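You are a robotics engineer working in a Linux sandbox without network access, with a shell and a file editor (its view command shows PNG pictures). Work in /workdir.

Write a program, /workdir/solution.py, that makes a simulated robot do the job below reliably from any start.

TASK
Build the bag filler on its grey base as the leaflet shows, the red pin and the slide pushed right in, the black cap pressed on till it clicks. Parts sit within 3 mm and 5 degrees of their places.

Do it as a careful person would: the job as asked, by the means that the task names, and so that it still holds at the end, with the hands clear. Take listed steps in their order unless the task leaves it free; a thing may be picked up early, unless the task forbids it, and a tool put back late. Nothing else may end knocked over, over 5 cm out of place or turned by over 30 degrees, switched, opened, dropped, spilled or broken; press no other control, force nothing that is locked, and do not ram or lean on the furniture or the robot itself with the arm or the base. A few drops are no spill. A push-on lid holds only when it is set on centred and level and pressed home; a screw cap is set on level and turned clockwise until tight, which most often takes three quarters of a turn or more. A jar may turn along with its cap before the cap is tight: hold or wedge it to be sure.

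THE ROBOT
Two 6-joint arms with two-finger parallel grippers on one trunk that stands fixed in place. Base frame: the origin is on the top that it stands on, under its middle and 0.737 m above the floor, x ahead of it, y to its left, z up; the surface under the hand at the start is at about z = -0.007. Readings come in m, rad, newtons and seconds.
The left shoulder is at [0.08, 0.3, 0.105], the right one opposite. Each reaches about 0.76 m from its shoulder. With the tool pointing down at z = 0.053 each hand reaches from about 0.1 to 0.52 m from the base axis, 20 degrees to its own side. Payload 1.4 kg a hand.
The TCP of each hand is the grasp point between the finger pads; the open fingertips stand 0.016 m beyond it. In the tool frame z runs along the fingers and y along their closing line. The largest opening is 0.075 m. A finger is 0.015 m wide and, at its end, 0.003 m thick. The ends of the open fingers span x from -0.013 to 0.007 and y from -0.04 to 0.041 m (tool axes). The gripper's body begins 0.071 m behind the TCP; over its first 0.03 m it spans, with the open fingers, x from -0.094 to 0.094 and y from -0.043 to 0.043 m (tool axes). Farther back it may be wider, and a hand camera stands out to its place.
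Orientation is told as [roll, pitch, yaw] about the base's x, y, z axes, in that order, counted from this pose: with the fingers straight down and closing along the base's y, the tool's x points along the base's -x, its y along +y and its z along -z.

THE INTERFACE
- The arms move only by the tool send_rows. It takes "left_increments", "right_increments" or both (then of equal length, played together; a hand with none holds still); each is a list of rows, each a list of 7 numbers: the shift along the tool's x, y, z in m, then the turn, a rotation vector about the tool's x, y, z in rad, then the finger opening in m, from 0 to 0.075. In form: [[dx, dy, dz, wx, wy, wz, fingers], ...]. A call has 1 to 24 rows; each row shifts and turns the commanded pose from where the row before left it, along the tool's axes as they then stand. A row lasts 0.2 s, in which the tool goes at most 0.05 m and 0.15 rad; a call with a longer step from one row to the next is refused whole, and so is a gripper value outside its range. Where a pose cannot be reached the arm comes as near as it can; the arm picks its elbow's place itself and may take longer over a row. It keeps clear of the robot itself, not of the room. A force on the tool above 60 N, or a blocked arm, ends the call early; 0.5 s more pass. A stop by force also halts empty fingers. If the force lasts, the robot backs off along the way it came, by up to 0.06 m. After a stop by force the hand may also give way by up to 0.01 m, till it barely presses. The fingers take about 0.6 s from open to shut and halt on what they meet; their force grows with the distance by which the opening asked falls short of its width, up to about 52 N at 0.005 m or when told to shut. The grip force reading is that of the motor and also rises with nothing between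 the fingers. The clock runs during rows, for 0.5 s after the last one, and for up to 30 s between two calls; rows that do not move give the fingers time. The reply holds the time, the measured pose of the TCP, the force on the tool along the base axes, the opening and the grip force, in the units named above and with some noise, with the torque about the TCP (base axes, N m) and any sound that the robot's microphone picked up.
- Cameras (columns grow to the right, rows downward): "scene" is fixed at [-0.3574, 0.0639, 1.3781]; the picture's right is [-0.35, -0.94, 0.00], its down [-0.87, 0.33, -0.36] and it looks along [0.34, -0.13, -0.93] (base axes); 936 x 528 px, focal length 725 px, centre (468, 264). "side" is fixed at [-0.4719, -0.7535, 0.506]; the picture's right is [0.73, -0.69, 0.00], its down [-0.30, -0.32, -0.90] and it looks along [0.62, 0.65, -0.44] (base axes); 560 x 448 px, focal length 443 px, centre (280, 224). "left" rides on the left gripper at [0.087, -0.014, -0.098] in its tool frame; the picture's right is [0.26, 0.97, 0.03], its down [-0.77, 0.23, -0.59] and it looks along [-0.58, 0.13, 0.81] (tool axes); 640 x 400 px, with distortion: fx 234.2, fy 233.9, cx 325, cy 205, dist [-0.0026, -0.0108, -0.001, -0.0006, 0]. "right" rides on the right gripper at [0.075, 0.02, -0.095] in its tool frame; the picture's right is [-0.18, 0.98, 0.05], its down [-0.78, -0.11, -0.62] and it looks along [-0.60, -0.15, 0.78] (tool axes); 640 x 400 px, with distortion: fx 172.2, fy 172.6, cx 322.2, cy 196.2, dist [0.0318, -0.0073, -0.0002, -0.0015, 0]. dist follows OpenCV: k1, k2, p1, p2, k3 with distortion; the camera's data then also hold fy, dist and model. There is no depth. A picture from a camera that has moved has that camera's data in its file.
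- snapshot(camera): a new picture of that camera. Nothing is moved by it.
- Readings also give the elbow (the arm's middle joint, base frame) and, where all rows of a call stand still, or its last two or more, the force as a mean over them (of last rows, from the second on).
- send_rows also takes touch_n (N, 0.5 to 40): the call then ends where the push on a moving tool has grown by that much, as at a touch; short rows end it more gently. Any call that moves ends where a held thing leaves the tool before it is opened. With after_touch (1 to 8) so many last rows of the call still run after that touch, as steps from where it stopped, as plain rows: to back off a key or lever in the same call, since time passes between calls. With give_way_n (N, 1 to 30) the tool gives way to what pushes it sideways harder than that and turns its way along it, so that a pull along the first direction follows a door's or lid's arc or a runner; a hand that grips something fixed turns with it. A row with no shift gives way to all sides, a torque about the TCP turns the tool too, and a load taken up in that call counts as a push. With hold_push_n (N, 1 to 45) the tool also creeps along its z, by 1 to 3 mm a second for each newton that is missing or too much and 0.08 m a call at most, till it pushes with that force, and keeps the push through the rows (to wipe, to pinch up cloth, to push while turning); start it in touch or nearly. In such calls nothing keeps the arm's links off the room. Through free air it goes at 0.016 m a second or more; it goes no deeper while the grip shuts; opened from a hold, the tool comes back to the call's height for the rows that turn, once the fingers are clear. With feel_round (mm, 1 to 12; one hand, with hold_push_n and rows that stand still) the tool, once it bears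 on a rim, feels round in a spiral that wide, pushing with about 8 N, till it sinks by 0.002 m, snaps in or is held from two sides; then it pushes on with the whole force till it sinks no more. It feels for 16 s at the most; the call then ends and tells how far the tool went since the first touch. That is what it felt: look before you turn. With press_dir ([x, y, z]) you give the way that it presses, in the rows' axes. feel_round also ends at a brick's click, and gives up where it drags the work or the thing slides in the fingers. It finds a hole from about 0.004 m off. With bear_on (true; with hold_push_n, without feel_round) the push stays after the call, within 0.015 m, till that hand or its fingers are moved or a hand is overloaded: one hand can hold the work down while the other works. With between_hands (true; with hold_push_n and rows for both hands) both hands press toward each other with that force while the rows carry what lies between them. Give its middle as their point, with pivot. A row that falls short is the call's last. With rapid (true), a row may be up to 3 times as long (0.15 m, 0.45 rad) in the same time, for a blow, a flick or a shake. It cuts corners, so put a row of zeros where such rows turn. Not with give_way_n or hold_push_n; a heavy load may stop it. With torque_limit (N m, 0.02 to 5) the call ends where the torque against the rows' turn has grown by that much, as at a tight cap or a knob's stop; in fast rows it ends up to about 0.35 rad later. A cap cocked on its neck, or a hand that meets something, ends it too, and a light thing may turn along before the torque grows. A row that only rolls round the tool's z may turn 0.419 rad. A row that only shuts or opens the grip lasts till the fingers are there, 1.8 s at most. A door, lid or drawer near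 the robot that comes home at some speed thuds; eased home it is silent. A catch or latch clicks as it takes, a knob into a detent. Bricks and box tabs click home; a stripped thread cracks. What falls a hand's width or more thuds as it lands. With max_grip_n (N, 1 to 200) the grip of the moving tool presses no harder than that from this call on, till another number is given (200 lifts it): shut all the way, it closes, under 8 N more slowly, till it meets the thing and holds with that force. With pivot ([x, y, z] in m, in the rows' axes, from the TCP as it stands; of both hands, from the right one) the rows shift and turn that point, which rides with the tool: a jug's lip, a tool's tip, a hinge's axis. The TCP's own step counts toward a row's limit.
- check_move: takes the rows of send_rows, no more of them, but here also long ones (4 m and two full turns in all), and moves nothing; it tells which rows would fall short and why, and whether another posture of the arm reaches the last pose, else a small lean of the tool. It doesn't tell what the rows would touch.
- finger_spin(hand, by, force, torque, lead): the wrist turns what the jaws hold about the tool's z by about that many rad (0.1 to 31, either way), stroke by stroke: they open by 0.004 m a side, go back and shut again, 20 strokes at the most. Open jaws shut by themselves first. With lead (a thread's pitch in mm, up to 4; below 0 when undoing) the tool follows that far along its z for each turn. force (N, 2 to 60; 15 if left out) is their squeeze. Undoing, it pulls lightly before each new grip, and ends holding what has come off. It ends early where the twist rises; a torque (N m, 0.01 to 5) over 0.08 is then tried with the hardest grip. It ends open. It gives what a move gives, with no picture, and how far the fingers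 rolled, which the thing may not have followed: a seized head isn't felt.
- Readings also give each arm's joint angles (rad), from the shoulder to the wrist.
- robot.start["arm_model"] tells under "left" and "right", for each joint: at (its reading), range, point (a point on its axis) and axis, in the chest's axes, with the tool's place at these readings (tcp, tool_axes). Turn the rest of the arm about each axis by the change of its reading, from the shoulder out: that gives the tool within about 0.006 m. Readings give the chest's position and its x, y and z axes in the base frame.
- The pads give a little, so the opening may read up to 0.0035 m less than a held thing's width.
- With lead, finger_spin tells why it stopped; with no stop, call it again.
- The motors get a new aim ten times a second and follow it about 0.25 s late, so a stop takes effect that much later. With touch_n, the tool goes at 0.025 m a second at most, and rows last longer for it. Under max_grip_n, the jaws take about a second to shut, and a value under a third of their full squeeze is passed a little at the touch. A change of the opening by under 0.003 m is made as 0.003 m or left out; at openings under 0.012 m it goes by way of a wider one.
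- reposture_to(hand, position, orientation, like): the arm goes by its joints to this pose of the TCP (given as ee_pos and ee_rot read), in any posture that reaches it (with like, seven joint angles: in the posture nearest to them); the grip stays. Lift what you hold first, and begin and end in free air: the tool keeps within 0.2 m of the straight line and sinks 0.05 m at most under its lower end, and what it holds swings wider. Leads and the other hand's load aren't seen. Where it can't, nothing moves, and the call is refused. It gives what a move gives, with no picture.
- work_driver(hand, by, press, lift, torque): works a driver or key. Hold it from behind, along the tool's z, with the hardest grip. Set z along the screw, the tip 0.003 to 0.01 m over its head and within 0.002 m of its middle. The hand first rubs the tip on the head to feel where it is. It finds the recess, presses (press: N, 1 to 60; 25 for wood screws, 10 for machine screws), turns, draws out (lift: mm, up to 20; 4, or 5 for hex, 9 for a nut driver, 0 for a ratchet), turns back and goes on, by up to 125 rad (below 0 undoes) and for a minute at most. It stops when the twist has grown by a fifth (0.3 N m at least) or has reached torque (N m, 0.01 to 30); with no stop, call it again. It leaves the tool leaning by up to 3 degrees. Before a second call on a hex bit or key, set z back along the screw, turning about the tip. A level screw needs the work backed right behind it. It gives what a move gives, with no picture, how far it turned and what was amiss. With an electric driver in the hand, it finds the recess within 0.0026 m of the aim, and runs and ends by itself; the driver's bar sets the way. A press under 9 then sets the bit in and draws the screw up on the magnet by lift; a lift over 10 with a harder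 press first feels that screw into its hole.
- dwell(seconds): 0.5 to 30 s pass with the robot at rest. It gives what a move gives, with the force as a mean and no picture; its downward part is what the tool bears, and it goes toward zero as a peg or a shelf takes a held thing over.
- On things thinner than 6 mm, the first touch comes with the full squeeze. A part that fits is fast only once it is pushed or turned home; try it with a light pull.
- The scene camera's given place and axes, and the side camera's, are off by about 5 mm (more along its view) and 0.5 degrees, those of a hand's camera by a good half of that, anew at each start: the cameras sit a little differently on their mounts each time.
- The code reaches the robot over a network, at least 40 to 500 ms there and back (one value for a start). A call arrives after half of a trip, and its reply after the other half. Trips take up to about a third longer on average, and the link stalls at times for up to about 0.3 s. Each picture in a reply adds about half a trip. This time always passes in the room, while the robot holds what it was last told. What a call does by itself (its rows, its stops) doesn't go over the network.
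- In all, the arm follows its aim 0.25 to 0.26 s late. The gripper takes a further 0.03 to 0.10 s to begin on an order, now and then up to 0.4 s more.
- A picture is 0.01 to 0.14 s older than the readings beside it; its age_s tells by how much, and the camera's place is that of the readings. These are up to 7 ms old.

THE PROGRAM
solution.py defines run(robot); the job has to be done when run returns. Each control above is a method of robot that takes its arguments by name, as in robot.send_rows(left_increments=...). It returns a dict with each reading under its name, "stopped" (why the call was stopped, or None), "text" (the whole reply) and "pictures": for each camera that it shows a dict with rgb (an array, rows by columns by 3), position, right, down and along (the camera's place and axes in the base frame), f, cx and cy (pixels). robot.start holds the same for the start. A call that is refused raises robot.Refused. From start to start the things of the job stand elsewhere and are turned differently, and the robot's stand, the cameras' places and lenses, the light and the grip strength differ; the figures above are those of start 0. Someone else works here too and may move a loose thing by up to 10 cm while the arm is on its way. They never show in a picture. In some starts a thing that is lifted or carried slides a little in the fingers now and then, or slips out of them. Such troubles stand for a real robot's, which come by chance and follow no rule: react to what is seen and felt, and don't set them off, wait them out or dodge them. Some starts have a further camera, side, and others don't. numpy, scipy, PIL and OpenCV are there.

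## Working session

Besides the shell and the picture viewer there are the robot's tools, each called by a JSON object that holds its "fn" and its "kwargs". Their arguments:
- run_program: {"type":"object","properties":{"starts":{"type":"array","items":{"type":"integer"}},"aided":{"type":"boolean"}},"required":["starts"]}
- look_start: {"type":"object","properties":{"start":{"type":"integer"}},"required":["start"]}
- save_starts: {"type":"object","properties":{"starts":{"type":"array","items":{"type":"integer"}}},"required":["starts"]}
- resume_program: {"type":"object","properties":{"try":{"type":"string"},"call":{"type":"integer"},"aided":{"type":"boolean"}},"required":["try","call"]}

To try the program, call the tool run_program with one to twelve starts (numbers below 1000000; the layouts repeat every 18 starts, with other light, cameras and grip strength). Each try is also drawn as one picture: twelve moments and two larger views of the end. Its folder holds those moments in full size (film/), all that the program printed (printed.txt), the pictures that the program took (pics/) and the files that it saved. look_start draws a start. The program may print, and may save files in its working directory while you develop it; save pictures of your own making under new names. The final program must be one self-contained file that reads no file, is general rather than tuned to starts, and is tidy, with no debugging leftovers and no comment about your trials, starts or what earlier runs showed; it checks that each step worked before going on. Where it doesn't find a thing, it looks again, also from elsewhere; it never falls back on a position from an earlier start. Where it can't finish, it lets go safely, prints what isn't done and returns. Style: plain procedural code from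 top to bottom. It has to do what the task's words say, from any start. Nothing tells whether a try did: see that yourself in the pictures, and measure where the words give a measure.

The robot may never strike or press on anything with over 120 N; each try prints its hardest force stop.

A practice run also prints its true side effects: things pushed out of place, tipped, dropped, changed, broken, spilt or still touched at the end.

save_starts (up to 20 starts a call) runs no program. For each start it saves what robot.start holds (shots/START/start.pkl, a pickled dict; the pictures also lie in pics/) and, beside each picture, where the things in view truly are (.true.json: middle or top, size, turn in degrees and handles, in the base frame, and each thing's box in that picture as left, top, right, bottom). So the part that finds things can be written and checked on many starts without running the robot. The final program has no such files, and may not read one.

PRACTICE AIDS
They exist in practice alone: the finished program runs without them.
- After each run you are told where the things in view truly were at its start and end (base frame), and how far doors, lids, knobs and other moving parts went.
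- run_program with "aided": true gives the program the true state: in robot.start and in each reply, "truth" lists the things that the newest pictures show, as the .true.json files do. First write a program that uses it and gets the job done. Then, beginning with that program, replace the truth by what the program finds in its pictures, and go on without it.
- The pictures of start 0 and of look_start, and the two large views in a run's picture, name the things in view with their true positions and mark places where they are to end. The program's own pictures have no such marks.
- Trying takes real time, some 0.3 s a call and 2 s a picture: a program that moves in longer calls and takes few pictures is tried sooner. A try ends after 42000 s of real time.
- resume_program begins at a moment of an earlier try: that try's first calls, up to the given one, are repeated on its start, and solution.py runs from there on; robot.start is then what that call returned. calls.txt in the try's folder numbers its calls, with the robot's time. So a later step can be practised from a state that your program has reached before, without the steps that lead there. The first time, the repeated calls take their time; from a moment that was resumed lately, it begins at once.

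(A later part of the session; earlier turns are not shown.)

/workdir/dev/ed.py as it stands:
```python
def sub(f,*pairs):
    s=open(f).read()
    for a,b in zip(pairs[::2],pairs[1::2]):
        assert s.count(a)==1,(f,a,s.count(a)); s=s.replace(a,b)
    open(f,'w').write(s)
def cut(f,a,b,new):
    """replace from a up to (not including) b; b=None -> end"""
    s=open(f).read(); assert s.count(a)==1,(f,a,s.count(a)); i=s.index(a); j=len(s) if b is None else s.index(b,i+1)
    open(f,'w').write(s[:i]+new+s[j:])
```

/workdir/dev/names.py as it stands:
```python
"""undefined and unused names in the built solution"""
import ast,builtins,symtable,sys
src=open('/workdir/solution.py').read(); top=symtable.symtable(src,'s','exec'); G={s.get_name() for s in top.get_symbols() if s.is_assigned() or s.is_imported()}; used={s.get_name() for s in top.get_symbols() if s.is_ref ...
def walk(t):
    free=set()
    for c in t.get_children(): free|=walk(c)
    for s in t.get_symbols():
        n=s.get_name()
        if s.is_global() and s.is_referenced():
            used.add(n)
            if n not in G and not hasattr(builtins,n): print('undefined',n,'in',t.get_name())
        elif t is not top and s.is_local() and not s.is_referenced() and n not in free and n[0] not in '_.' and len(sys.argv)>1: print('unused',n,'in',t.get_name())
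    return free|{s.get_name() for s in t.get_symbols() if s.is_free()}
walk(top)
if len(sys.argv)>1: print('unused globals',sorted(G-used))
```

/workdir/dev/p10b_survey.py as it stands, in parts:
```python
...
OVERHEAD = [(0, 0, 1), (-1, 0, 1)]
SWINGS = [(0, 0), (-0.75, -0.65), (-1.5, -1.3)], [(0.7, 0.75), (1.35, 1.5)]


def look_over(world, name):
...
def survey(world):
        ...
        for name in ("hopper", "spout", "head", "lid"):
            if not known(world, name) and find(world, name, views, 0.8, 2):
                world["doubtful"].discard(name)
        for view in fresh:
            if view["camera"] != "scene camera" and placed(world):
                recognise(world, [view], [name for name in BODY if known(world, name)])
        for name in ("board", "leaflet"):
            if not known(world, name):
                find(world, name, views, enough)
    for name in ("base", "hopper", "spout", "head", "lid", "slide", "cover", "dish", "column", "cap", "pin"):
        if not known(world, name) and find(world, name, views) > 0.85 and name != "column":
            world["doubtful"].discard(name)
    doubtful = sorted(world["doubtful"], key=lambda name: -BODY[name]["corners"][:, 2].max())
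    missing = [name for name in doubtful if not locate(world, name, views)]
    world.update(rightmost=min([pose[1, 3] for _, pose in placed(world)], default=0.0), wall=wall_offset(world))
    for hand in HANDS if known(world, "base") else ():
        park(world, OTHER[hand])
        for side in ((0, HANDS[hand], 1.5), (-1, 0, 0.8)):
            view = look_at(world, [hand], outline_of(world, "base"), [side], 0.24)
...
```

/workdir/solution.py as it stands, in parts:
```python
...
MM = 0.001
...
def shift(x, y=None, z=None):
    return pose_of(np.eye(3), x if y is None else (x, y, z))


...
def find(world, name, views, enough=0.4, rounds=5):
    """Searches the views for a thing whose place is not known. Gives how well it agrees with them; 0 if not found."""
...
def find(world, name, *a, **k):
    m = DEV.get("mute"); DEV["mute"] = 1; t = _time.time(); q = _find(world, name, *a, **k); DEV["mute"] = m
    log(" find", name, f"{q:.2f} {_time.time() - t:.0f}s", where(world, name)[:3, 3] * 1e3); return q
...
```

View /workdir/v/a.png

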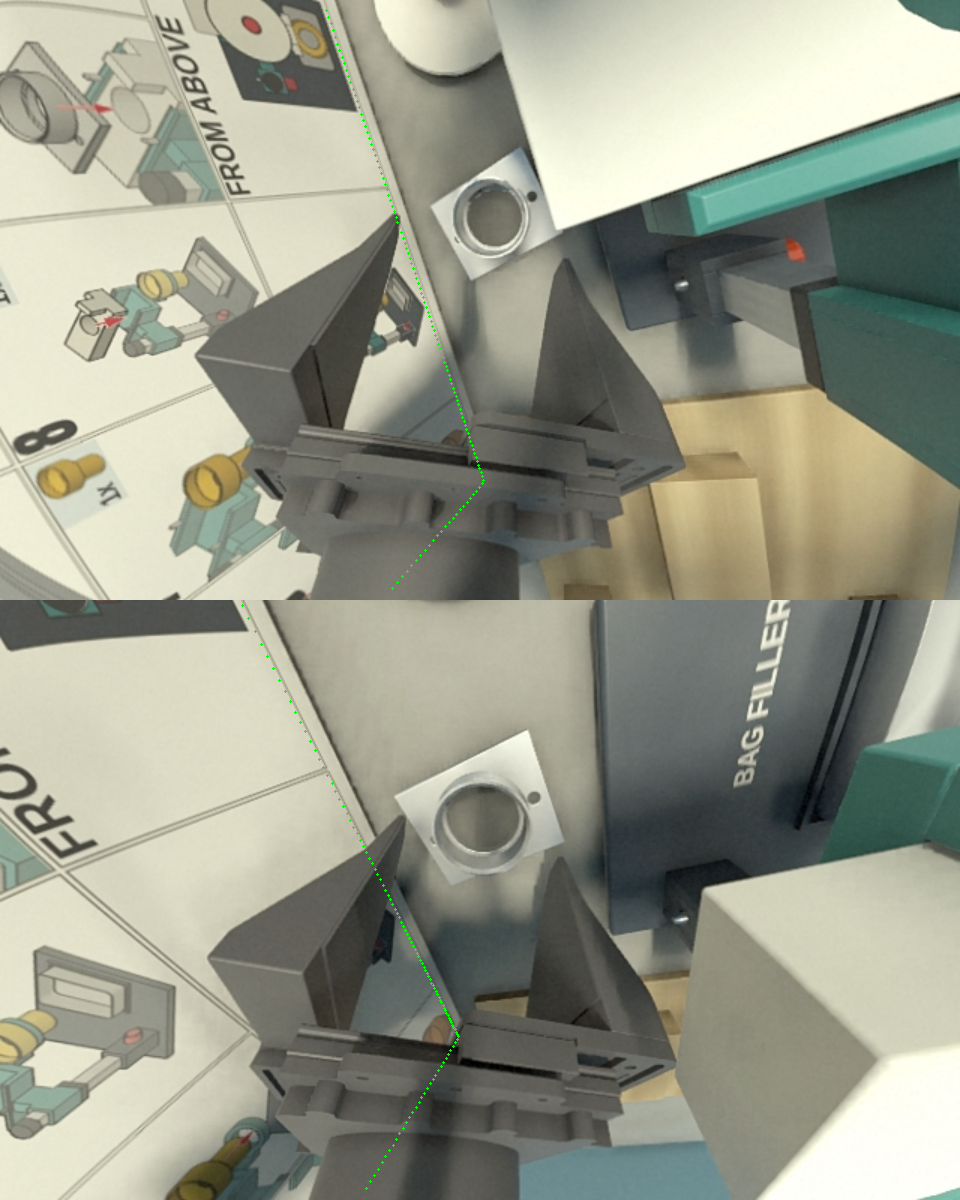

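```bash
cd /workdir/dev; export OMP_NUM_THREADS=1 OPENBLAS_NUM_THREADS=1; python3 - <<'E'
from ed import sub
sub('p10b_survey.py','''SWINGS = [(0, 0), (-0.75, -0.65), (-1.5, -1.3)], [(0.7, 0.75), (1.35, 1.5)]
''','''SWINGS = [(0, 0), (-0.75, -0.65), (-1.5, -1.3)], [(0.7, 0.75), (1.35, 1.5)]
SHEET_MARGIN = shift(0, -9 * MM, 0)  # the leaflet is found by its printed frame; its lower edge is this much nearer
''','''                find(world, name, views, enough)
    for name in ("base",''','''                find(world, name, views, enough)
    world["value"]["leaflet"] = world["value"]["leaflet"] @ SHEET_MARGIN
    for name in ("base",''')
E
cat build.py; python3 build.py final; python3 names.py; wc ../solution.py; grep -n "log(\|print(\|open(\|import \|truth\|pickle" ../solution.py; grep -n "#" ../solution.py | cut -c1-170
```

```text
"""build.py MAIN [start=N] [resume=path] -> /workdir/solution.py ; MAIN 'final' gives the clean file"""
import sys,pickle,zlib,base64,json,glob,re
os_=dict(a.split('=') for a in sys.argv[2:]); D='/workdir/dev/'
src=''.join(open(D+f+'.py').read() for f in open(D+'order.txt').read().split()).rstrip()+'\n'
if sys.argv[1]!='final':
    src+='\n'+open(D+'harness.py').read()
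    K={}
    if 'start' in os_:
        sys.path.insert(0,D); import lib
        for k in lib.STARTS:
            if k%18==int(os_['start'])%18: K={**lib.truth(k),**K}
        K.update(lib.truth(int(os_['start'])))
    src+=f'KNOWN={K!r}\nDROPS={os_.get("drops","")!r}\n'
    if 'resume' in os_:
        f=glob.glob(os_['resume'])[0]; n=int(re.search(r'cp_(\d+)',f).group(1)); print('resume call',n,f)
        src+=f"RESUME=({n},{base64.b64encode(zlib.compress(open(f,'rb').read()))!r})\n"
    else: src+='RESUME=None\n'
    src+=open(D+sys.argv[1]+'.py').read()
else: src=''.join(l for l in src.splitlines(True) if not l.lstrip().startswith('log('))
compile(src,'solution.py','exec'); open('/workdir/solution.py','w').write(src)
  2259  16203 122717 ../solution.py
2:import re
3:from functools import lru_cache
5:import cv2
6:import numpy as np
7:from scipy.sparse.csgraph import dijkstra
8:from scipy.spatial import ConvexHull, cKDTree
9:from scipy.spatial.transform import Rotation
1143:    costs = (8 * (1 - (-rays @ unit(np.array(sides, float)).T).max(1)) + 3 * np.abs(np.log(spans / far))
1464:    logs = 2 * np.log(np.maximum(sample(view["tone"], pixels), 1) / view["table tone"])
1483:        below, above, collar = 2 * np.log(np.maximum(sample(view["tone"], pixels.reshape(3, -1, 2)).mean((1, 2)), 1))
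1795:                inner, outer = (np.log(sample(view["tone"], project(view, apply(inv(camera) @ face, points * MM))).mean(2))
2199:        print(trouble)
2246:        print(f"the {name} was not found at first")
2259:    print("not in place: " + ", ".join(undone) if undone else "the bag filler is built")
14:# ---------------------------------------------------------------- poses
61:# ---------------------------------------------------------------- solids
211:# ---------------------------------------------------------------- the things, in mm, each in its own frame
293:# ---------------------------------------------------------------- the arms
294:# Joints, from the shoulder: swing, shoulder, elbow, wrist pitch, wrist yaw, roll. All functions take batches.
360:# ---------------------------------------------------------------- pictures
409:# ---------------------------------------------------------------- what is believed about the world
410:# Every thing, camera and arm's root has a pose in its parent's frame. Each arm has a fixed error and a changing play
411:# in every joint. One Kalman filter holds the errors of all these, six numbers each.
597:# ---------------------------------------------------------------- fitting known shapes to a picture
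748:# ---------------------------------------------------------------- room to move
905:# ---------------------------------------------------------------- moving
1082:# ---------------------------------------------------------------- looking
1179:# ---------------------------------------------------------------- where each part goes and how it may be held
1404:# ---------------------------------------------------------------- finding things anywhere on the table
1405:# A colour is a range of three logarithms, taken against the table: brightness, red over green and blue over green.
1669:# ---------------------------------------------------------------- keeping track of where things are
1673:SHEET_MARGIN = shift(0, -9 * MM, 0)  # the leaflet is found by its printed frame; its lower edge is this much nearer
1805:# ---------------------------------------------------------------- taking and setting down
1934:# ---------------------------------------------------------------- putting a part in its place
2034:# ---------------------------------------------------------------- checking a part and pushing it home
2168:# ---------------------------------------------------------------- the job
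```

```bash
cd /workdir; sed -n 1,408p solution.py
```

```text
"""Builds the bag filler: dish, column, pin, head, cap, spout, slide, cover, hopper and lid, in the leaflet's order."""
import re
from functools import lru_cache

import cv2
import numpy as np
from scipy.sparse.csgraph import dijkstra
from scipy.spatial import ConvexHull, cKDTree
from scipy.spatial.transform import Rotation

MM = 0.001


# ---------------------------------------------------------------- poses

def turn(axis, angle):
    """Pose that turns about the x, y or z axis (0, 1, 2); many angles give many poses."""
    return pose_of(Rotation.from_rotvec(np.multiply.outer(angle, np.eye(3)[axis])).as_matrix())


def shift(x, y=None, z=None):
    return pose_of(np.eye(3), x if y is None else (x, y, z))


def pose_of(axes, origin=(0, 0, 0)):
    pose = np.tile(np.eye(4), np.broadcast_shapes(np.shape(axes)[:-2], np.shape(origin)[:-1]) + (1, 1))
    pose[..., :3, :3], pose[..., :3, 3] = axes, origin
    return pose


def inv(pose):
    return np.linalg.inv(pose)


def apply(pose, points):
    """Points in outer axes; for many poses, a list of points for each."""
    if pose.ndim > 2:
        return points @ np.swapaxes(pose[..., :3, :3], -1, -2) + pose[..., None, :3, 3]
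    return np.asarray(points) @ pose[:3, :3].T + pose[:3, 3]


def batches(count, size):
    return [slice(first, first + size) for first in range(0, count, size)]


def unit(vectors):
    return vectors / np.maximum(np.linalg.norm(vectors, axis=-1, keepdims=True), 1e-12)


def nudged(pose, step):
    """The pose shifted by step[:3] and turned about its own origin by step[3:], in outer axes."""
    return pose_of(Rotation.from_rotvec(step[..., 3:]).as_matrix() @ pose[..., :3, :3], pose[..., :3, 3] + step[..., :3])


def between(pose, other):
    """The step that nudges pose into other."""
    turned = Rotation.from_matrix(other[..., :3, :3] @ np.swapaxes(pose[..., :3, :3], -1, -2))
    return np.concatenate([other[..., :3, 3] - pose[..., :3, 3], turned.as_rotvec()], -1)


# ---------------------------------------------------------------- solids

def box(x0, x1, y0, y1, z0, z1):
    return np.array([[x, y, z] for x in (x0, x1) for y in (y0, y1) for z in (z0, z1)], float)


def frame(x, y, inner_x, inner_y, wall, z0, z1):
    """Four walls round an opening with the given half widths."""
    a, b = inner_x + wall, inner_y + wall
    return [box(x - a, x - inner_x, y - b, y + b, z0, z1), box(x + inner_x, x + a, y - b, y + b, z0, z1),
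            box(x - a, x + a, y - b, y - inner_y, z0, z1), box(x - a, x + a, y + inner_y, y + b, z0, z1)]


def ring(centre, radius, axis=2, spacing=2.0, start=0.0, end=2 * np.pi):
    """Points and tangents along a circle."""
    count = int(max(10 * (end - start) / (2 * np.pi), radius * (end - start) / spacing) + 1.37)
    angle = start + (end - start) * (np.arange(count) + 0.5) / count
    u, v = np.eye(3)[(axis + 1) % 3], np.eye(3)[(axis + 2) % 3]
    cos, sin = np.cos(angle)[:, None], np.sin(angle)[:, None]
    return np.add(centre, radius * (cos * u + sin * v)), cos * v - sin * u


def line(a, b, spacing=2.0):
    """Points and tangents along a straight edge."""
    a, b = np.asarray(a, float), np.asarray(b, float)
    count = int(np.linalg.norm(b - a) / spacing + 0.87) or 1
    return a + (b - a) * ((np.arange(count) + 0.5) / count)[:, None], np.tile(unit(b - a), (count, 1))


def thinned(points, spacing):
    return points[np.unique(np.round(points / spacing), axis=0, return_index=True)[1]]


def solid(blocks=(), turned=(), marks=(), spacing=2.0, plain=False):
    """A body of convex blocks (corner lists) and turned pieces (x, y, outline of radius and height).

    Sizes are given in mm. Marks are further visible edges with the way they face; plain blocks show no edges."""
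    planes, edges = [], []
    for corners in blocks:
        faces = np.unique(ConvexHull(corners).equations.round(9), axis=0)
        planes.append(faces)
        on = np.abs(corners @ faces[:, :3].T + faces[:, 3]) < 1e-4
        edges += [line(corners[i], corners[j], spacing) for j in range(len(corners)) for i in range(j)
                  if (on[i] & on[j]).sum() > 1]
    cones = []
    for x, y, outline in turned:
        for (r0, z0), (r1, z1) in zip(outline, outline[1:] + outline[:1]):
            if r0 > 0:
                edges.append(ring((x, y, z0), r0, 2, spacing))
            if r0 > 0 or r1 > 0:
                cones.append((x, y, r0, z0, r1, z1 + 1e-3 * (z1 == z0)))
    most = max([len(p) for p in planes] + [1])
    body = {"planes": np.array([np.resize(p, (most, 4)) for p in planes]).reshape(-1, most, 4) * [1, 1, 1, MM],
            "cones": np.array(cones).reshape(-1, 6) * MM, "spacing": spacing * MM,
            "turned": [(np.array([x, y]) * MM, np.array(outline) * MM) for x, y, outline in turned]}
    points, tangents, outward = np.zeros((3, 0, 3))
    if not plain:
        points, tangents = np.vstack([e[0] for e in edges]) * MM, np.vstack([e[1] for e in edges])
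        u = unit(np.cross(tangents, [0.31, 0.53, 0.79]))
        angle = np.arange(24)[:, None, None] * np.pi / 12
        around = np.cos(angle) * u + np.sin(angle) * np.cross(tangents, u)
        free = distance(body, (points + 0.3 * MM * around).reshape(-1, 3)).reshape(24, -1) > 0
        keep = (np.abs(free.sum(0) - 12) > 1) & (free.sum(0) > 2)
        keep[[max(pair) for pair in cKDTree(points).query_pairs(0.3 * MM)]] = False
        points, tangents, outward = points[keep], tangents[keep], unit((around * free[..., None]).sum(0))[keep]
    body["points"] = np.vstack([points] + [m[0] * MM for m, _ in marks])
    body["tangents"] = np.vstack([tangents] + [m[1] for m, _ in marks])
    body["outward"] = np.vstack([outward] + [np.broadcast_to(facing, m[0].shape) for m, facing in marks])
    hull = [c for c in blocks] + [ring((x, y, z), r, 2, r / 3 + 1)[0] for x, y, outline in turned for r, z in outline]
    body["corners"] = np.vstack(hull) * MM
    body["skin"] = thinned(np.vstack(list(blocks) + [e[0] for e in edges]), 4 * spacing) * MM
    body["middle"] = (body["corners"].min(0) + body["corners"].max(0)) / 2
    body["radius"] = np.linalg.norm(body["corners"] - body["middle"], axis=1).max()
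    scattered = np.random.default_rng(0).uniform(body["corners"].min(0), body["corners"].max(0), (20000, 3))
    body["inside"] = scattered[distance(body, scattered) < 0]
    return body


def distance(body, points):
    """Signed distance of points from the body, a little too small near the corners of blocks."""
    result = np.full(len(points), np.inf)
    for planes in body["planes"]:
        height = planes[:, :3] @ points.T + planes[:, 3:]
        result = np.minimum(result, height.max(0))
    for centre, outline in body["turned"]:
        r, z = np.linalg.norm(points[:, :2] - centre, axis=1), points[:, 2]
        nearest, inside = np.full(len(points), np.inf), np.zeros(len(points), bool)
        for (r0, z0), (r1, z1) in zip(outline, np.roll(outline, -1, 0)):
            if r0 > 0 or r1 > 0:
                t = np.clip(((r - r0) * (r1 - r0) + (z - z0) * (z1 - z0)) / ((r1 - r0) ** 2 + (z1 - z0) ** 2), 0, 1)
                nearest = np.minimum(nearest, np.hypot(r - r0 - t * (r1 - r0), z - z0 - t * (z1 - z0)))
                if z0 != z1:
                    inside ^= ((z0 > z) != (z1 > z)) & (r < r0 + (z - z0) * (r1 - r0) / (z1 - z0))
        result = np.minimum(result, np.where(inside, -nearest, nearest))
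    return result


def first_hit(body, eye, rays):
    """How far along each ray from the eye the body begins, in lengths of that ray; inf where it is missed."""
    result = np.full(len(rays), np.inf)
    along = rays @ (body["middle"] - eye)
    near = ((body["middle"] - eye) ** 2).sum() - along ** 2 / (rays ** 2).sum(1) < body["radius"] ** 2 * 1.05
    if not near.any():
        return result
    rays, hit = rays[near], result[near]
    with np.errstate(divide="ignore", invalid="ignore"):
        if len(body["planes"]):
            rate = body["planes"][..., :3] @ rays.T + 1e-15
            t = -(body["planes"] @ np.r_[eye, 1])[..., None] / rate
            enter, leave = np.where(rate < 0, t, 0).max(1), np.where(rate > 0, t, np.inf).min(1)
            hit = np.where(enter < leave, enter, np.inf).min(0)
        if len(body["cones"]):
            x, y, r0, z0, r1, z1 = body["cones"].T[..., None]
            slope = (r1 - r0) / (z1 - z0)
            r, dr = r0 + slope * (eye[2] - z0), slope * rays[:, 2]
            a = rays[:, 0] ** 2 + rays[:, 1] ** 2 - dr ** 2
            b = (eye[0] - x) * rays[:, 0] + (eye[1] - y) * rays[:, 1] - r * dr
            root = np.sqrt(b ** 2 - a * ((eye[0] - x) ** 2 + (eye[1] - y) ** 2 - r ** 2))
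            for t in ((-b - root) / a, (-b + root) / a):
                z = eye[2] + t * rays[:, 2]
                hit = np.minimum(hit, np.where((t > 0) & ((z - z0) * (z - z1) <= 0), t, np.inf).min(0))
    result[near] = hit
    return result


def all_edges(body, eye):
    """Points, tangents and outward directions of the sharp edges and of the round outlines seen from the eye."""
    points, tangents, outward = [body["points"]], [body["tangents"]], [body["outward"]]
    for x, y, r0, z0, r1, z1 in body["cones"]:
        normal = unit(np.array([z1 - z0, r0 - r1]))
        if normal[0] > 0.05:
            cos = (normal[0] * r0 + normal[1] * (z0 - eye[2])) / (normal[0] * np.hypot(eye[0] - x, eye[1] - y) + 1e-9)
            for side in (-1, 1) if abs(cos) < 1 else ():
                angle = np.arctan2(eye[1] - y, eye[0] - x) + side * np.arccos(cos)
                c, s = np.cos(angle), np.sin(angle)
                p, t = line((x + r0 * c, y + r0 * s, z0), (x + r1 * c, y + r1 * s, z1), body["spacing"])
                points.append(p)
                tangents.append(t)
                outward.append(np.tile([normal[0] * c, normal[0] * s, normal[1]], (len(p), 1)))
    return np.vstack(points), np.vstack(tangents), np.vstack(outward)


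def unhidden(eye, points, things):
    """Which of the points the eye sees past the things, a list of (body, pose)."""
    seen = np.ones(len(points), bool)
    for body, pose in things:
        seen[seen] = first_hit(body, (eye - pose[:3, 3]) @ pose[:3, :3], (points[seen] - eye) @ pose[:3, :3]) > 1
    return seen


# ---------------------------------------------------------------- the things, in mm, each in its own frame

UP, DOWN = np.array([0.0, 0, 1]), np.array([0.0, 0, -1])


DISH_QUARTER = [np.array([(0, 0, 0), (41, 0, 0), (41, 20, 0), (37, 24, 0), (0, 24, 0),
                          (0, 0, 4), (44.6, 0, 4), (44.6, 21.5, 4), (38.5, 27.6, 4), (0, 27.6, 4)])] + [
    np.array([(x - inner * (x > 0), y - inner * (y > 0), z) for x, y in ends for inner in (0, 1) for z in (4, 19.9)])
    for ends in (((0, 27.6), (38.5, 27.6)), ((38.5, 27.6), (44.6, 21.5)), ((44.6, 21.5), (44.6, 0)))]


def dish_edges(height, inset, facing):
    """The dish's rounded outline at one height; it faces outward where no other way is given."""
    radius, edges = 9.7 - inset, []
    for quarter, (x, y) in enumerate(((1, 1), (-1, 1), (-1, -1), (1, -1))):
        edges.append(ring((35.3 * x, 18.3 * y, height), radius, 2, 2, quarter * np.pi / 2, (quarter + 1) * np.pi / 2))
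    for s in (-1, 1):
        edges.append(line((35.3 * s, (inset - 28) * s, height), (-35.3 * s, (inset - 28) * s, height))[:2])
        edges.append(line(((45 - inset) * s, 18.3 * s, height), ((45 - inset) * s, -18.3 * s, height))[:2])
    return [(edge, unit(edge[0] * [1, 2, 0]) if facing is None else facing) for edge in edges]


def finger(side):
    """A finger, with its inner face at y = 0."""
    blade = [(-6, 0, 16), (6.5, 0, 16), (-6, 2.5, 16), (6.5, 2.5, 16), (-45, 0, -34), (6.7, 0, -14), (6.7, 7.5, -14),
             (-29, 7.5, -14), (6.7, 0, -34), (6.7, 15, -34), (-45, 13, -34)]
    root = [(-45, 0, -34), (6.7, 0, -34), (6.7, 15, -34), (-45, 13, -34), (7, 22.5, -51), (7, 28, -62), (7, 3, -62),
            (-70, 0, -62), (-70, 26, -62), (-60, 0, -52)]
    edges = [((-5.4, 0, 16), (-45.6, 1.3, -33.6)), ((6.5, 1.6, 16), (6.7, 7.1, -14)),
             ((6.7, 7.1, -14), (7.1, 22.2, -51.2)), ((7.1, 22.2, -51.2), (1.2, 28.1, -61)),
             ((-5.4, 0, 16), (6.5, 1.6, 16))] + [((1.2, 28.1, -61), (6.5, 5.1, -63.2))] * (side < 0)
    flip = np.array([1, side, 1])
    return solid([blade * flip, root * flip, box(-91, -60, 0, 24, -66, -58) * flip], plain=True,
                 marks=[(line(a * flip, b * flip, 2.5), (20, 0, -20)) for a, b in edges])


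SHEET = [(-210, -96, 0), (210, -96, 0), (210, 52, 263), (-210, 52, 263)]
BODY = {
    "base": solid([box(-84.5, 84.5, -81.5, 81.5, 0.8, 11.2)] + frame(-55, 35, 10.3, 10.3, 5.5, 12, 60)
                  + frame(20, -42, 46, 29, 3, 12, 15.3), spacing=3,
                  marks=[(ring((-55, 35 + 15.8 * s, 34), 3.6, 1), (0, s, 0)) for s in (-1, 1)]),
    "dish": solid([slab * s for s in ((1, 1, 1), (-1, 1, 1), (1, -1, 1), (-1, -1, 1)) for slab in DISH_QUARTER],
                  plain=True, marks=dish_edges(20, 0.3, UP) + dish_edges(1.7, 1.7, None)),
    "column": solid([box(-10, 10, -10, 10, 0, 158), box(-15, 15, -15, 15, 100.6, 107.2)],
                    [(0, 0, [(0, 158), (5, 158), (5, 168), (0, 168)])],
                    marks=[(ring((0, 10 * s, 22), 3.6, 1), (0, s, 0)) for s in (-1, 1)]),
    "pin": solid(turned=[(0, 0, [(0, 0), (9, 0), (9, 15.3), (2.8, 15.3), (2.8, 50), (1, 54), (0, 54)])], spacing=1.5),
    "head": solid(frame(0, 0, 10.2, 10.2, 5.2, 22.2, 60)
                  + [box(15.4, 42.6, -9, 9, 22.2, 50), box(42.6, 108, -45, 47, 22.2, 31.8),
                     box(42.6, 50.3, -45, 47, 31.8, 52.5), box(100.3, 108, -45, 47, 31.8, 52.5),
                     box(63, 87.6, -45, -38.5, 0, 22.2), box(63, 87.6, -57, -45, 0, 7)],
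                  [(75.3, -77.2, [(17.8, 0), (26, 0), (26, 7), (17.8, 7)])]
                  + [(75.3 + x, 0, [(0, 52.5), (2.3, 52.5), (2.3, 62), (0, 64)]) for x in (-28.8, 28.8)], spacing=2.5),
    "cap": solid(turned=[(0, 0, [(0, 0), (14, 0), (14, 12), (11.6, 14), (0, 14)])], spacing=1.5),
    "spout": solid(turned=[(0, 0, [(14, 0), (16, 0), (16, 34), (27, 34), (27, 54), (24, 54), (24, 44.3), (14, 34.5)])]),
    "slide": solid([box(-24.2, 24.2, -45.6, 69, 0, 20.4), box(-29, 29, -57, -45.6, 0, 20.4),
                    box(-13.3, 13.3, -56.6, -45.6, 20.4, 42)],
                   marks=[(ring((0, 0, 20.4), 17.6), UP), (ring((0, 0, 0), 17.6), DOWN)]),
    "cover": solid([box(-36, 36, -30, 30, 0, 5.1)], [(0, 0, [(21.5, 5.1), (23.6, 5.1), (23.6, 22), (21.5, 22)])],
                   marks=[(ring((x, 0, 5.1), radius), UP) for x, radius in ((0, 18.9), (-28.7, 2.8), (28.7, 2.8))]),
    "hopper": solid(turned=[(0, 0, [(18.4, 0), (20.2, 0), (20.2, 23.5), (48, 58), (48, 84), (45.3, 84), (45.3, 59.6), (18.4, 24.2)])],
                    spacing=3),
    "lid": solid(turned=[(0, 0, [(0, 0), (42, 0), (42, 6.3), (49, 6.3), (49, 9.5), (9.5, 10), (9.9, 28), (0, 28)])],
                 spacing=2.5),
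    "board": solid([box(-110, 110, -140, 140, 0, 8), box(-54, 56, -21, 39, 8, 30), box(-82, -60, -108, -78, 8, 22)]
                   + frame(-71, 103, 10.8, 10.8, 7.2, 8, 30), spacing=6),
    "leaflet": solid([np.array([(x, y, z) for x in (-210, 210) for y, z in ((-96, 0), (52, 263), (96, 0))], float)],
                     marks=[(line(a, b, 5), (0, -9, 4)) for a, b in zip(SHEET, SHEET[1:] + SHEET[:1])], plain=True, spacing=10),
}
WEIGHT = {"column": 2.5, "head": 8.0, "slide": 1.3, "cover": 0.6, "hopper": 0.8, "dish": 0.6}
FINGER = {side: finger(side) for side in (-1, 1)}
PALM = solid([box(-96, 8, -50, 50, -92, -62), box(-77, -11, -33, 33, -200, -92)], plain=True, spacing=10)
CAMERA = solid([box(-20, 20, -20, 20, -25, 15)], plain=True, spacing=10)
ARM_LINKS = [solid([box(*sides)], plain=True, spacing=10) for sides in (
    (-40, 55, -45, 45, -110, 35), (-38, 38, -50, 50, -30, 300), (-45, 285, -44, 44, 15, 100), (-35, 118, -45, 45, -48, 98))]
STAND = [(solid(blocks, turned, plain=True, spacing=20), np.eye(4)) for blocks, turned in (
    ([], [(0, 0, [(0, -10), (54, -10), (54, 50), (42, 55), (42, 115), (0, 115)])]),
    ([np.vstack([box(-28, 18, -22, 22, 100, 101), box(-180, -128, -22, 22, 540, 541)])], []),
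    ([box(-170, -55, -60, 60, 600, 715), box(-180, -128, -22, 22, 540, 600)], []),
    *[([box(20, 100, y - 105, y + 105, -10, 22), box(20, 100, y - 42, y + 42, 22, 70)], []) for y in (-300, 300)])]


# ---------------------------------------------------------------- the arms
# Joints, from the shoulder: swing, shoulder, elbow, wrist pitch, wrist yaw, roll. All functions take batches.

HANDS = {"left": 1.0, "right": -1.0}
OTHER = {"left": "right", "right": "left"}
LOWEST = np.array([-2.55, -1.0, -1.12, -1.53, -1.53, -2.05])
HIGHEST = np.array([2.55, 2.05, 1.48, 1.53, 1.53, 2.05])
AXES = (2, 1, 1, 1, 2, 0)
LINKS = np.array([[0, 0, 0], [0.02, 0, 0], [0, 0, 0.264], [0.245, 0, 0.06], [0.074, 0, 0], [0, 0, 0]])
TOOL = pose_of([[0, 0, 1], [0, 1, 0], [-1, 0, 0]], [0.1663, 0, -0.044])
ROOT = {hand: shift(0.06, 0.3 * side, 0.105) for hand, side in HANDS.items()}


def shoulder(hand):
    return ROOT[hand][:3, 3]


def link_poses(start, joints):
    """Poses of the six links and of the tool, for an arm whose root has the pose start."""
    poses = [start]
    for link, axis, angle in zip(LINKS, AXES, np.moveaxis(joints, -1, 0)):
        step = np.tile(shift(link), np.shape(angle) + (1, 1))
        i, j = (axis + 1) % 3, (axis + 2) % 3
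        step[..., i, i] = step[..., j, j] = np.cos(angle)
        step[..., j, i], step[..., i, j] = np.sin(angle), -np.sin(angle)
        poses.append(poses[-1] @ step)
    return poses[1:] + [poses[-1] @ TOOL]


def tool_pose(start, joints):
    return link_poses(start, joints)[-1]


def joints_for(start, poses):
    """Joint angles that give these tool poses, elbow up; where the arm is too short, the elbow is out of range."""
    last = inv(start) @ poses @ inv(TOOL)
    x, y, z = np.moveaxis(last[..., :3, 3], -1, 0)
    swing = np.arctan2(y, x)
    cos, sin = np.cos(swing)[..., None], np.sin(swing)[..., None]
    ahead, across = cos * last[..., 0, :] + sin * last[..., 1, :], cos * last[..., 1, :] - sin * last[..., 0, :]
    pitch = (np.arctan2(-last[..., 2, 0], ahead[..., 0]) + 1.6) % (2 * np.pi) - 1.6
    r, z = np.hypot(x, y) - 0.02 - 0.074 * np.cos(pitch), z + 0.074 * np.sin(pitch)
    upper, lower = LINKS[2, 2], np.linalg.norm(LINKS[3])
    bend = np.arccos(np.clip((r * r + z * z - upper ** 2 - lower ** 2) / (2 * upper * lower), -1, 1))
    lean = np.arctan2(r, z) - np.arctan2(lower * np.sin(bend), upper + lower * np.cos(bend))
    elbow = bend - np.arctan2(LINKS[3, 0], LINKS[3, 2])
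    return np.stack([swing, lean, elbow, pitch - lean - elbow, np.arcsin(np.clip(across[..., 0], -1, 1)),
                     np.arctan2(-across[..., 2], across[..., 1])], -1)


def torques_for(hand, joints, point, forces):
    """The joint torques that make a point of the tool press with the forces."""
    links = link_poses(ROOT[hand], joints)
    points = (links[-1][..., :3, :3] @ point[..., None])[..., 0] + links[-1][..., :3, 3]
    return np.stack([(np.cross(p[..., :3, axis], points - p[..., :3, 3]) * forces).sum(-1) for p, axis in zip(links, AXES)], -1)


def joint_room(joints):
    """How far the joint nearest to an end of its range is from it."""
    return np.minimum(joints - LOWEST, HIGHEST - joints).min(-1)


def read_pose(reply, hand):
    axes = Rotation.from_euler("xyz", reply[hand + "_ee_rot"]).as_matrix() @ np.diag([-1, 1, -1])
    return pose_of(axes, reply[hand + "_ee_pos"])


# ---------------------------------------------------------------- pictures

def blurred(image, width):
    return cv2.GaussianBlur(image, (0, 0), width)


def view_of(picture):
    """A picture with its lens and the pose of its camera as reported."""
    axes = np.array([picture["right"], picture["down"], picture["along"]], float).T
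    return {"tone": np.sqrt(blurred(picture["rgb"].astype(np.float32), 0.6) + 8) * 8,
            "pose": pose_of(Rotation.from_matrix(axes).as_matrix(), picture["position"]),
            "f": np.array([picture["f"], picture.get("fy", picture["f"])]),
            "centre": np.array([picture["cx"], picture["cy"]]) - 0.5, "dist": picture.get("dist", np.zeros(5))}


def project(view, points):
    """Pixels of points given in the camera's frame."""
    k1, k2, p1, p2, k3 = view["dist"]
    depth = np.maximum(points[..., 2], 1e-4)
    x, y = points[..., 0] / depth, points[..., 1] / depth
    r2 = np.minimum(x * x + y * y, 1.3 * float(np.sum((view["centre"] / view["f"]) ** 2)))
    gain = 1 + r2 * (k1 + r2 * (k2 + r2 * k3))
    bent = np.stack([x * gain + 2 * p1 * x * y + p2 * (r2 + 2 * x * x),
                     y * gain + 2 * p2 * x * y + p1 * (r2 + 2 * y * y)], -1)
    return bent * view["f"] + view["centre"]


def in_picture(view, pixels, border=3):
    return np.all((pixels > border) & (pixels < np.array(view["tone"].shape[1::-1]) - 1 - border), -1)


def sample(image, pixels):
    pixels = np.clip(pixels, -9999, 9999).astype(np.float32)
    return cv2.remap(image, pixels[..., 0], pixels[..., 1], cv2.INTER_CUBIC, borderMode=cv2.BORDER_REPLICATE)


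def edge_offsets(view, pixels, normals, span):
    """Along each normal: the offsets, in pixels, of the edges in the picture, and their strengths from 0 to 1."""
    steps = np.arange(-span - 1, span + 1.01, 0.5)
    along = normals[:, ::-1] * [1, -1]
    colours = sum(sample(view["tone"], (pixels + side * along)[:, None] + steps[:, None] * normals[:, None])
                  for side in (-1.2, 0, 1.2)) / 3
    slope = np.linalg.norm(colours[:, 2:] - colours[:, :-2], axis=2)
    left, middle, right = slope[:, :-2], slope[:, 1:-1], slope[:, 2:]
    peak = (middle > left) & (middle >= right)
    offsets = steps[2:-2] + 0.25 * np.clip((left - right) / np.minimum(left - 2 * middle + right, -1e-6), -1, 1)
    return offsets, peak * middle ** 2 / (middle ** 2 + 3.0 ** 2)
```

```bash
cd /workdir; sed -n 409,747p solution.py
```

```text
# ---------------------------------------------------------------- what is believed about the world
# Every thing, camera and arm's root has a pose in its parent's frame. Each arm has a fixed error and a changing play
# in every joint. One Kalman filter holds the errors of all these, six numbers each.

ARM_ERRORS = [hand + kind for hand in HANDS for kind in (" error", " play")]
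NODES = ARM_ERRORS + ["left root", "right root", "left camera", "right camera", "scene camera", "table"] + list(BODY)
SLOT = {name: slice(6 * i, 6 * i + 6) for i, name in enumerate(NODES)}
JOINT_ERROR = np.radians([0.4, 0.4, 0.4, 2.0, 2.5, 3.5])
JOINT_PLAY = np.radians([0.13, 0.13, 0.15, 0.3, 0.3, 0.3])
BENDING = np.radians([0, 0.1, 0.07, 0.4, 0.8, 0])
ASIDE = np.array([0.0, 0.0, -5.0])


def spread(x, y, z, about_x, about_y, about_z):
    """Standard deviations given in mm and degrees."""
    return np.r_[np.array([x, y, z]) * MM, np.radians([about_x, about_y, about_z])]


def new_world(robot):
    world = {"robot": robot, "parent": {}, "value": {}, "cov": np.zeros((6 * len(NODES),) * 2), "read": {},
             "aim": {}, "opening": {}, "jaws": {}, "mount": {}, "built": ["base"], "doubtful": {"base", *PARTS},
             "failed": {hand: [] for hand in HANDS}, "fallen": {}, "clicked": False, "dice": np.random.default_rng(0)}
    for hand in HANDS:
        world["read"][hand] = world["aim"][hand] = read_pose(robot.start, hand)
        world["jaws"][hand] = 0.075
        world["opening"][hand] = robot.start[hand + "_opening"]
        world["mount"][hand] = inv(world["read"][hand]) @ view_of(robot.start["pictures"][hand])["pose"]
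        believe(world, hand + " error", None, np.zeros(6), JOINT_ERROR)
        believe(world, hand + " play", None, np.zeros(6), JOINT_PLAY)
        believe(world, hand + " root", None, ROOT[hand], spread(12, 6, 6, 0.5, 1, 0))
        believe(world, hand + " camera", hand, world["mount"][hand], spread(3.5, 2.5, 3.5, 0.3, 0.3, 0.3))
        for ahead in (0.27, 0.45):
            reads_true_at(world, hand, shift(ahead, shoulder(hand)[1], 0.08) @ turn(1, np.pi))
    believe(world, "scene camera", None, view_of(robot.start["pictures"]["scene"])["pose"], spread(5, 5, 9, .5, .5, .5))
    believe(world, "table", None, shift(0, 0, -0.005), spread(0, 0, 5, 0, 0, 0))
    for name in BODY:
        believe(world, name, "table", shift(ASIDE + (0.3, 0, 0)), np.zeros(6))
    return world


def believe(world, name, parent, value, deviations):
    """Sets a belief anew, apart from all others."""
    world["parent"][name], world["value"][name] = parent, value
    world["cov"][SLOT[name], :] = world["cov"][:, SLOT[name]] = 0
    world["cov"][SLOT[name], SLOT[name]] = np.diag(deviations ** 2)


def doubt(world, name, deviations, about=None):
    """Makes a belief less sure, along its parent's axes; turns are about its origin or a point of the parent."""
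    lever = np.eye(6)
    if about is not None:
        lever[:3, 3:] = np.cross(np.eye(3), world["value"][name][:3, 3] - about).T
    world["cov"][SLOT[name], SLOT[name]] += lever @ np.diag(deviations ** 2) @ lever.T


def joint_error(world, hand):
    return world["value"][hand + " error"] + world["value"][hand + " play"]


def root(world, hand):
    return world["value"][hand + " root"]


def droop(hand, joints):
    """How far the hand's weight bends the joints past their readings."""
    return BENDING * torques_for(hand, joints, np.array([-0.03, 0, -0.1]), 10 * DOWN)


@lru_cache(64)
def drooping_joints(hand, read):
    joints = joints_for(ROOT[hand], np.reshape(read, (4, 4)))
    return joints + droop(hand, joints)


def true_joints(world, hand):
    return drooping_joints(hand, tuple(world["read"][hand].ravel())) + joint_error(world, hand)


def where(world, name):
    """The pose of a thing, camera or hand in the robot's base frame."""
    if name is None:
        return np.eye(4)
    if name in HANDS:
        return tool_pose(root(world, name), true_joints(world, name))
    return where(world, world["parent"][name]) @ world["value"][name]


def influence(world, name):
    """How each error of the filter moves the named pose: rows of velocity at the origin, then of spin."""
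    if name in HANDS:
        result = influence(world, name + " root")
        links = link_poses(root(world, name), true_joints(world, name))
        screws = np.array([np.r_[np.cross(p[:3, 3], p[:3, axis]), p[:3, axis]] for p, axis in zip(links, AXES)]).T
        result[:, SLOT[name + " error"]] = result[:, SLOT[name + " play"]] = screws
        return result
    if name is None:
        return np.zeros((6, len(world["cov"])))
    result = influence(world, world["parent"][name])
    result[:, SLOT[name]] = own_influence(world, name)
    return result


def own_influence(world, name):
    axes, origin = where(world, world["parent"][name])[:3, :3], where(world, name)[:3, 3]
    return np.block([[axes, np.cross(origin, axes.T).T], [np.zeros((3, 3)), axes]])


def corrected(world, step):
    """A copy of the world with its errors changed by the step."""
    values = {name: value + step[SLOT[name]] if name in ARM_ERRORS else nudged(value, step[SLOT[name]])
              for name, value in world["value"].items()}
    return {**world, "value": values}


def attach(world, name, parent):
    """Makes a thing ride on another parent from now on, where it is and as surely as that is known."""
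    pose, relative = where(world, name), influence(world, name) - influence(world, parent)
    world["parent"][name], world["value"][name] = parent, inv(where(world, parent)) @ pose
    change = np.eye(len(world["cov"]))
    change[SLOT[name]] = np.linalg.solve(own_influence(world, name), relative)
    world["cov"] = change @ world["cov"] @ change.T


def learn(world, rows, misses, deviations):
    """Takes in that combinations (rows) of the filter's errors amount to the misses."""
    gain = world["cov"] @ rows.T @ np.linalg.inv(rows @ world["cov"] @ rows.T + np.diag(np.square(deviations)))
    world["value"] = corrected(world, gain @ misses)["value"]
    world["cov"] = world["cov"] - gain @ rows @ world["cov"]


def moving(rows, point):
    """From rows of influence, those that tell how the point is shifted."""
    return rows[:3] + np.cross(rows[3:].T, point).T


def reads_true_at(world, hand, pose):
    """Takes in that the arm's errors about cancel for the tool's place at this pose."""
    there = {**world, "read": {hand: pose}}
    learn(world, moving(influence(there, hand), pose[:3, 3]), (pose - where(there, hand))[:3, 3], [3 * MM] * 3)


def errors_of(name):
    """The rows that pick out a thing's own six errors."""
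    return np.eye(6 * len(NODES))[SLOT[name]]


def note_hand(world, hand, pose):
    """Takes in a new reading of the hand's pose. The play in its joints is forgotten as they move."""
    moved = np.ptp(joints_for(ROOT[hand], np.array([pose, world["read"][hand]])), axis=0).max()
    kept, slot = np.exp(-moved / 0.6), SLOT[hand + " play"]
    world["read"][hand] = pose
    world["value"][hand + " play"] = world["value"][hand + " play"] * kept
    world["cov"][slot, :] *= kept
    world["cov"][:, slot] *= kept
    doubt(world, hand + " play", JOINT_PLAY * np.sqrt(1 - kept ** 2))


def at_readings(world, read):
    """A copy of the world, with the hands at these readings."""
    other = {**world, **{key: world[key].copy() for key in ("value", "parent", "cov", "read")}}
    for hand in HANDS:
        note_hand(other, hand, read[hand])
    return other


def forget(world, name):
    """Sets a thing, with all that rides on it, aside: far under the spot where it last was."""
    believe(world, name, "table", shift(where(world, name)[:3, 3] * [1, 1, 0] + ASIDE), np.zeros(6))
    world["doubtful"] = world["doubtful"] | {name}


def known(world, name):
    return where(world, name)[2, 3] > ASIDE[2] / 2


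def placed(world, leave_out=()):
    """All things whose place is known, as (body, pose)."""
    return [(BODY[name], where(world, name)) for name in BODY if known(world, name) and name not in leave_out]


def gripper(pose, opening):
    return [(FINGER[side], pose @ shift(0, side * opening / 2, 0)) for side in FINGER] + [(PALM, pose)]


def arm_links(world, hand):
    return list(zip(ARM_LINKS, link_poses(root(world, hand), true_joints(world, hand))))


# ---------------------------------------------------------------- fitting known shapes to a picture

def blockers(world, view):
    """Everything that may hide a thing from this camera, as (body, pose)."""
    things = placed(world) + STAND
    for hand in HANDS:
        things += gripper(where(world, hand), world["opening"][hand])
        links = arm_links(world, hand) + [(CAMERA, where(world, hand + " camera"))]
        things += links[:2] if view["camera"] == hand + " camera" else links
    return things


def visible_edges(view, camera, body, pose, things, most=400):
    """The body's edge points and tangents, in its own frame, that the camera sees past the things."""
    points, tangents, outward = all_edges(body, apply(inv(pose), camera[:3, 3]))
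    pixels = project(view, apply(inv(camera) @ pose, points))
    seen = in_picture(view, pixels)
    seen[seen] = unhidden(camera[:3, 3], apply(pose, points[seen] + 0.25 * MM * outward[seen]), things)
    keep = np.flatnonzero(seen)[np.sort(np.unique(pixels[seen] // 1.5, axis=0, return_index=True)[1])]
    keep = keep[::len(keep) // most + 1]
    return points[keep], tangents[keep]


def edge_pixels(view, camera, pose, points, tangents):
    """Pixels and normals of edge points, and how far a small motion of the body shifts each along its normal."""
    outer = apply(pose, points)
    pixels = project(view, apply(inv(camera), outer))
    rates = (project(view, apply(inv(camera), outer[:, None] + 1e-5 * np.eye(3))) - pixels[:, None]) / 1e-5
    normals = unit(np.einsum("nk,nkj->nj", tangents @ pose[:3, :3].T, rates))[:, ::-1] * [1, -1]
    across = np.einsum("nkj,nj->nk", rates, normals)
    return pixels, normals, np.hstack([across, np.cross(outer, across)])


def nearest_edges(view, pixels, normals, width):
    """The offset of the best edge near each point, and a weight from 0 to 1."""
    offsets, strength = edge_offsets(view, pixels, normals, int(2.5 * width) + 1)
    weights = strength * np.exp(-0.5 * (offsets / width) ** 2)
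    best = np.arange(len(pixels)), weights.argmax(1)
    return offsets[best], weights[best]


def edge_directions(tone, blur):
    """A picture of the edges' directions as doubled angles, of length near 1 on a clear edge."""
    tone = blurred(tone, 0.7)
    dx, dy = cv2.Sobel(tone, -1, 1, 0) / 8, cv2.Sobel(tone, -1, 0, 1) / 8
    xx, xy, yy = (dx * dx).sum(2), (dx * dy).sum(2), (dy * dy).sum(2)
    return blurred(np.dstack([xx - yy, 2 * xy]) / (xx + yy + 5)[..., None], blur)


def edge_agreement(directions, pixels, normals):
    """How well the picture's edges run along the given ones, for each set of pixels."""
    found = cv2.remap(directions, pixels.astype(np.float32), None, cv2.INTER_NEAREST)
    doubled = np.stack([normals[:, 0] ** 2 - normals[:, 1] ** 2, 2 * normals[:, 0] * normals[:, 1]], -1)
    return found.reshape(len(found), -1) @ doubled.ravel().astype(np.float32) / len(normals)


def first_guesses(world, view, pieces, count):
    """Tries the pieces, as one rigid whole, all over the range that the filter allows; gives the best steps."""
    camera = where(world, view["camera"])
    outer = np.vstack([apply(where(world, name) @ offset, points) for name, offset, points, _ in pieces])
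    found = [edge_pixels(view, camera, where(world, name) @ offset, *edges) for name, offset, *edges in pieces]
    some = slice(None, None, len(outer) // 160 + 1)
    outer, normals, rows = outer[some], np.vstack([f[1] for f in found])[some], np.vstack([f[2] for f in found])[some]
    relative = influence(world, pieces[0][0]) - influence(world, view["camera"])
    variances, modes = np.linalg.eigh(relative @ world["cov"] @ relative.T)
    modes = modes * np.sqrt(np.maximum(variances, 1e-14))
    sizes, mix = np.linalg.eigh((rows @ modes).T @ (rows @ modes) / len(rows))
    modes, sizes = modes @ mix, np.sqrt(np.maximum(sizes, 1e-9))
    spacing = 1.3
    while np.prod(2 * np.floor(3.3 * sizes / spacing) + 1) > 40000:
        spacing *= 1.1
    grid = np.stack(np.meshgrid(*[np.arange(-(3.3 * s // spacing), 3.3 * s // spacing + 1) * spacing / s
                                  for s in sizes]), -1).reshape(-1, 6)
    grid = grid[np.linalg.norm(grid, axis=1) < 3.5]
    twists, directions, scores = grid @ modes.T, edge_directions(view["tone"], 0.55 * spacing), -0.004 * (grid ** 2).sum(1)
    for some in batches(len(grid), 500):
        moved = outer + twists[some, None, :3] + np.cross(twists[some, None, 3:], outer)
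        scores[some] += edge_agreement(directions, project(view, apply(inv(camera), moved).astype(np.float32)), normals)
    to_step = world["cov"] @ relative.T @ np.linalg.pinv(relative @ world["cov"] @ relative.T, 1e-10)
    steps = []
    while len(steps) < count and np.isfinite(scores.max()):
        steps.append(to_step @ twists[scores.argmax()])
        scores[np.linalg.norm((grid - grid[scores.argmax()]) * sizes, axis=1) < max(2.5, 1.5 * spacing)] = -np.inf
    return steps, spacing


def settle_fit(world, view, pieces, step, widths):
    """Draws the pieces' edges onto the picture's. Gives the step, what it tells, and each piece's edge weights."""
    for width in widths:
        trial = corrected(world, step)
        camera, on_camera = where(trial, view["camera"]), influence(trial, view["camera"])
        information, pull, matches = 0, 0, []
        for name, offset, points, tangents in pieces:
            pixels, normals, rows = edge_pixels(view, camera, where(trial, name) @ offset, points, tangents)
            offsets, weights = nearest_edges(view, pixels, normals, width)
            matches.append(weights)
            weighted = rows.T * weights * min(1.0, 40 / len(points)) / 0.5 ** 2
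            relative = influence(trial, name) - on_camera
            information = information + relative.T @ (weighted @ rows) @ relative
            pull = pull + relative.T @ (weighted @ offsets)
        after = np.linalg.solve(np.eye(len(step)) + world["cov"] @ information, world["cov"])
        step = after @ (pull + information @ step)
    return step, (after + after.T) / 2, matches


def edge_pieces(world, view, shapes):
    """The visible edges of shapes given as (name of what carries it, offset from that, body)."""
    camera, things = where(world, view["camera"]), blockers(world, view)
    pieces = [(name, offset, *visible_edges(view, camera, body, where(world, name) @ offset, things))
              for name, offset, body in shapes]
    return [piece for piece in pieces if len(piece[2]) >= 12]


def match_of(weights):
    """The mean weight of the edges, drawn toward that of a chance fit where they are few."""
    return np.concatenate(weights + [np.full(15, 0.35)]).mean()


def fit(world, view, shapes):
    """Fits the shapes to the picture. Gives how well their edges match, from 0 to 1, and the world with that fit."""
    pieces = edge_pieces(world, view, shapes)
    if not pieces:
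        return 0.0, world
    steps, spacing = first_guesses(world, view, pieces, 4)
    inverse, tried = np.linalg.pinv(world["cov"], 1e-11, hermitian=True), []
    for step in steps:
        pieces = edge_pieces(corrected(world, step), view, shapes)
        if pieces:
            step, _, matches = settle_fit(world, view, pieces, step, [1.3 * spacing, spacing, 1.3, 1.0, 1.0])
            tried.append((match_of(matches) - 0.004 * step @ inverse @ step, step))
    step = max(tried, key=lambda t: t[0])[1] if tried else steps[0]
    pieces = edge_pieces(corrected(world, step), view, shapes)
    if not pieces:
        return 0.0, world
    step, cov, matches = settle_fit(world, view, pieces, step, [1.0] * 4)
    return match_of(matches), {**corrected(world, step), "cov": cov}


def shapes_of(names):
    return [(name, np.eye(4), BODY[name]) for name in names]


def fit_fingers(world, view, hand):
    """Finds how the hand's camera sits, from the fingers that it sees."""
    shapes = [(hand, shift(0, side * world["opening"][hand] / 2, 0), FINGER[side]) for side in FINGER]
    match, fitted = fit(world, view, shapes)
    if match > 0.55:
        world.update(fitted)
    return match
```

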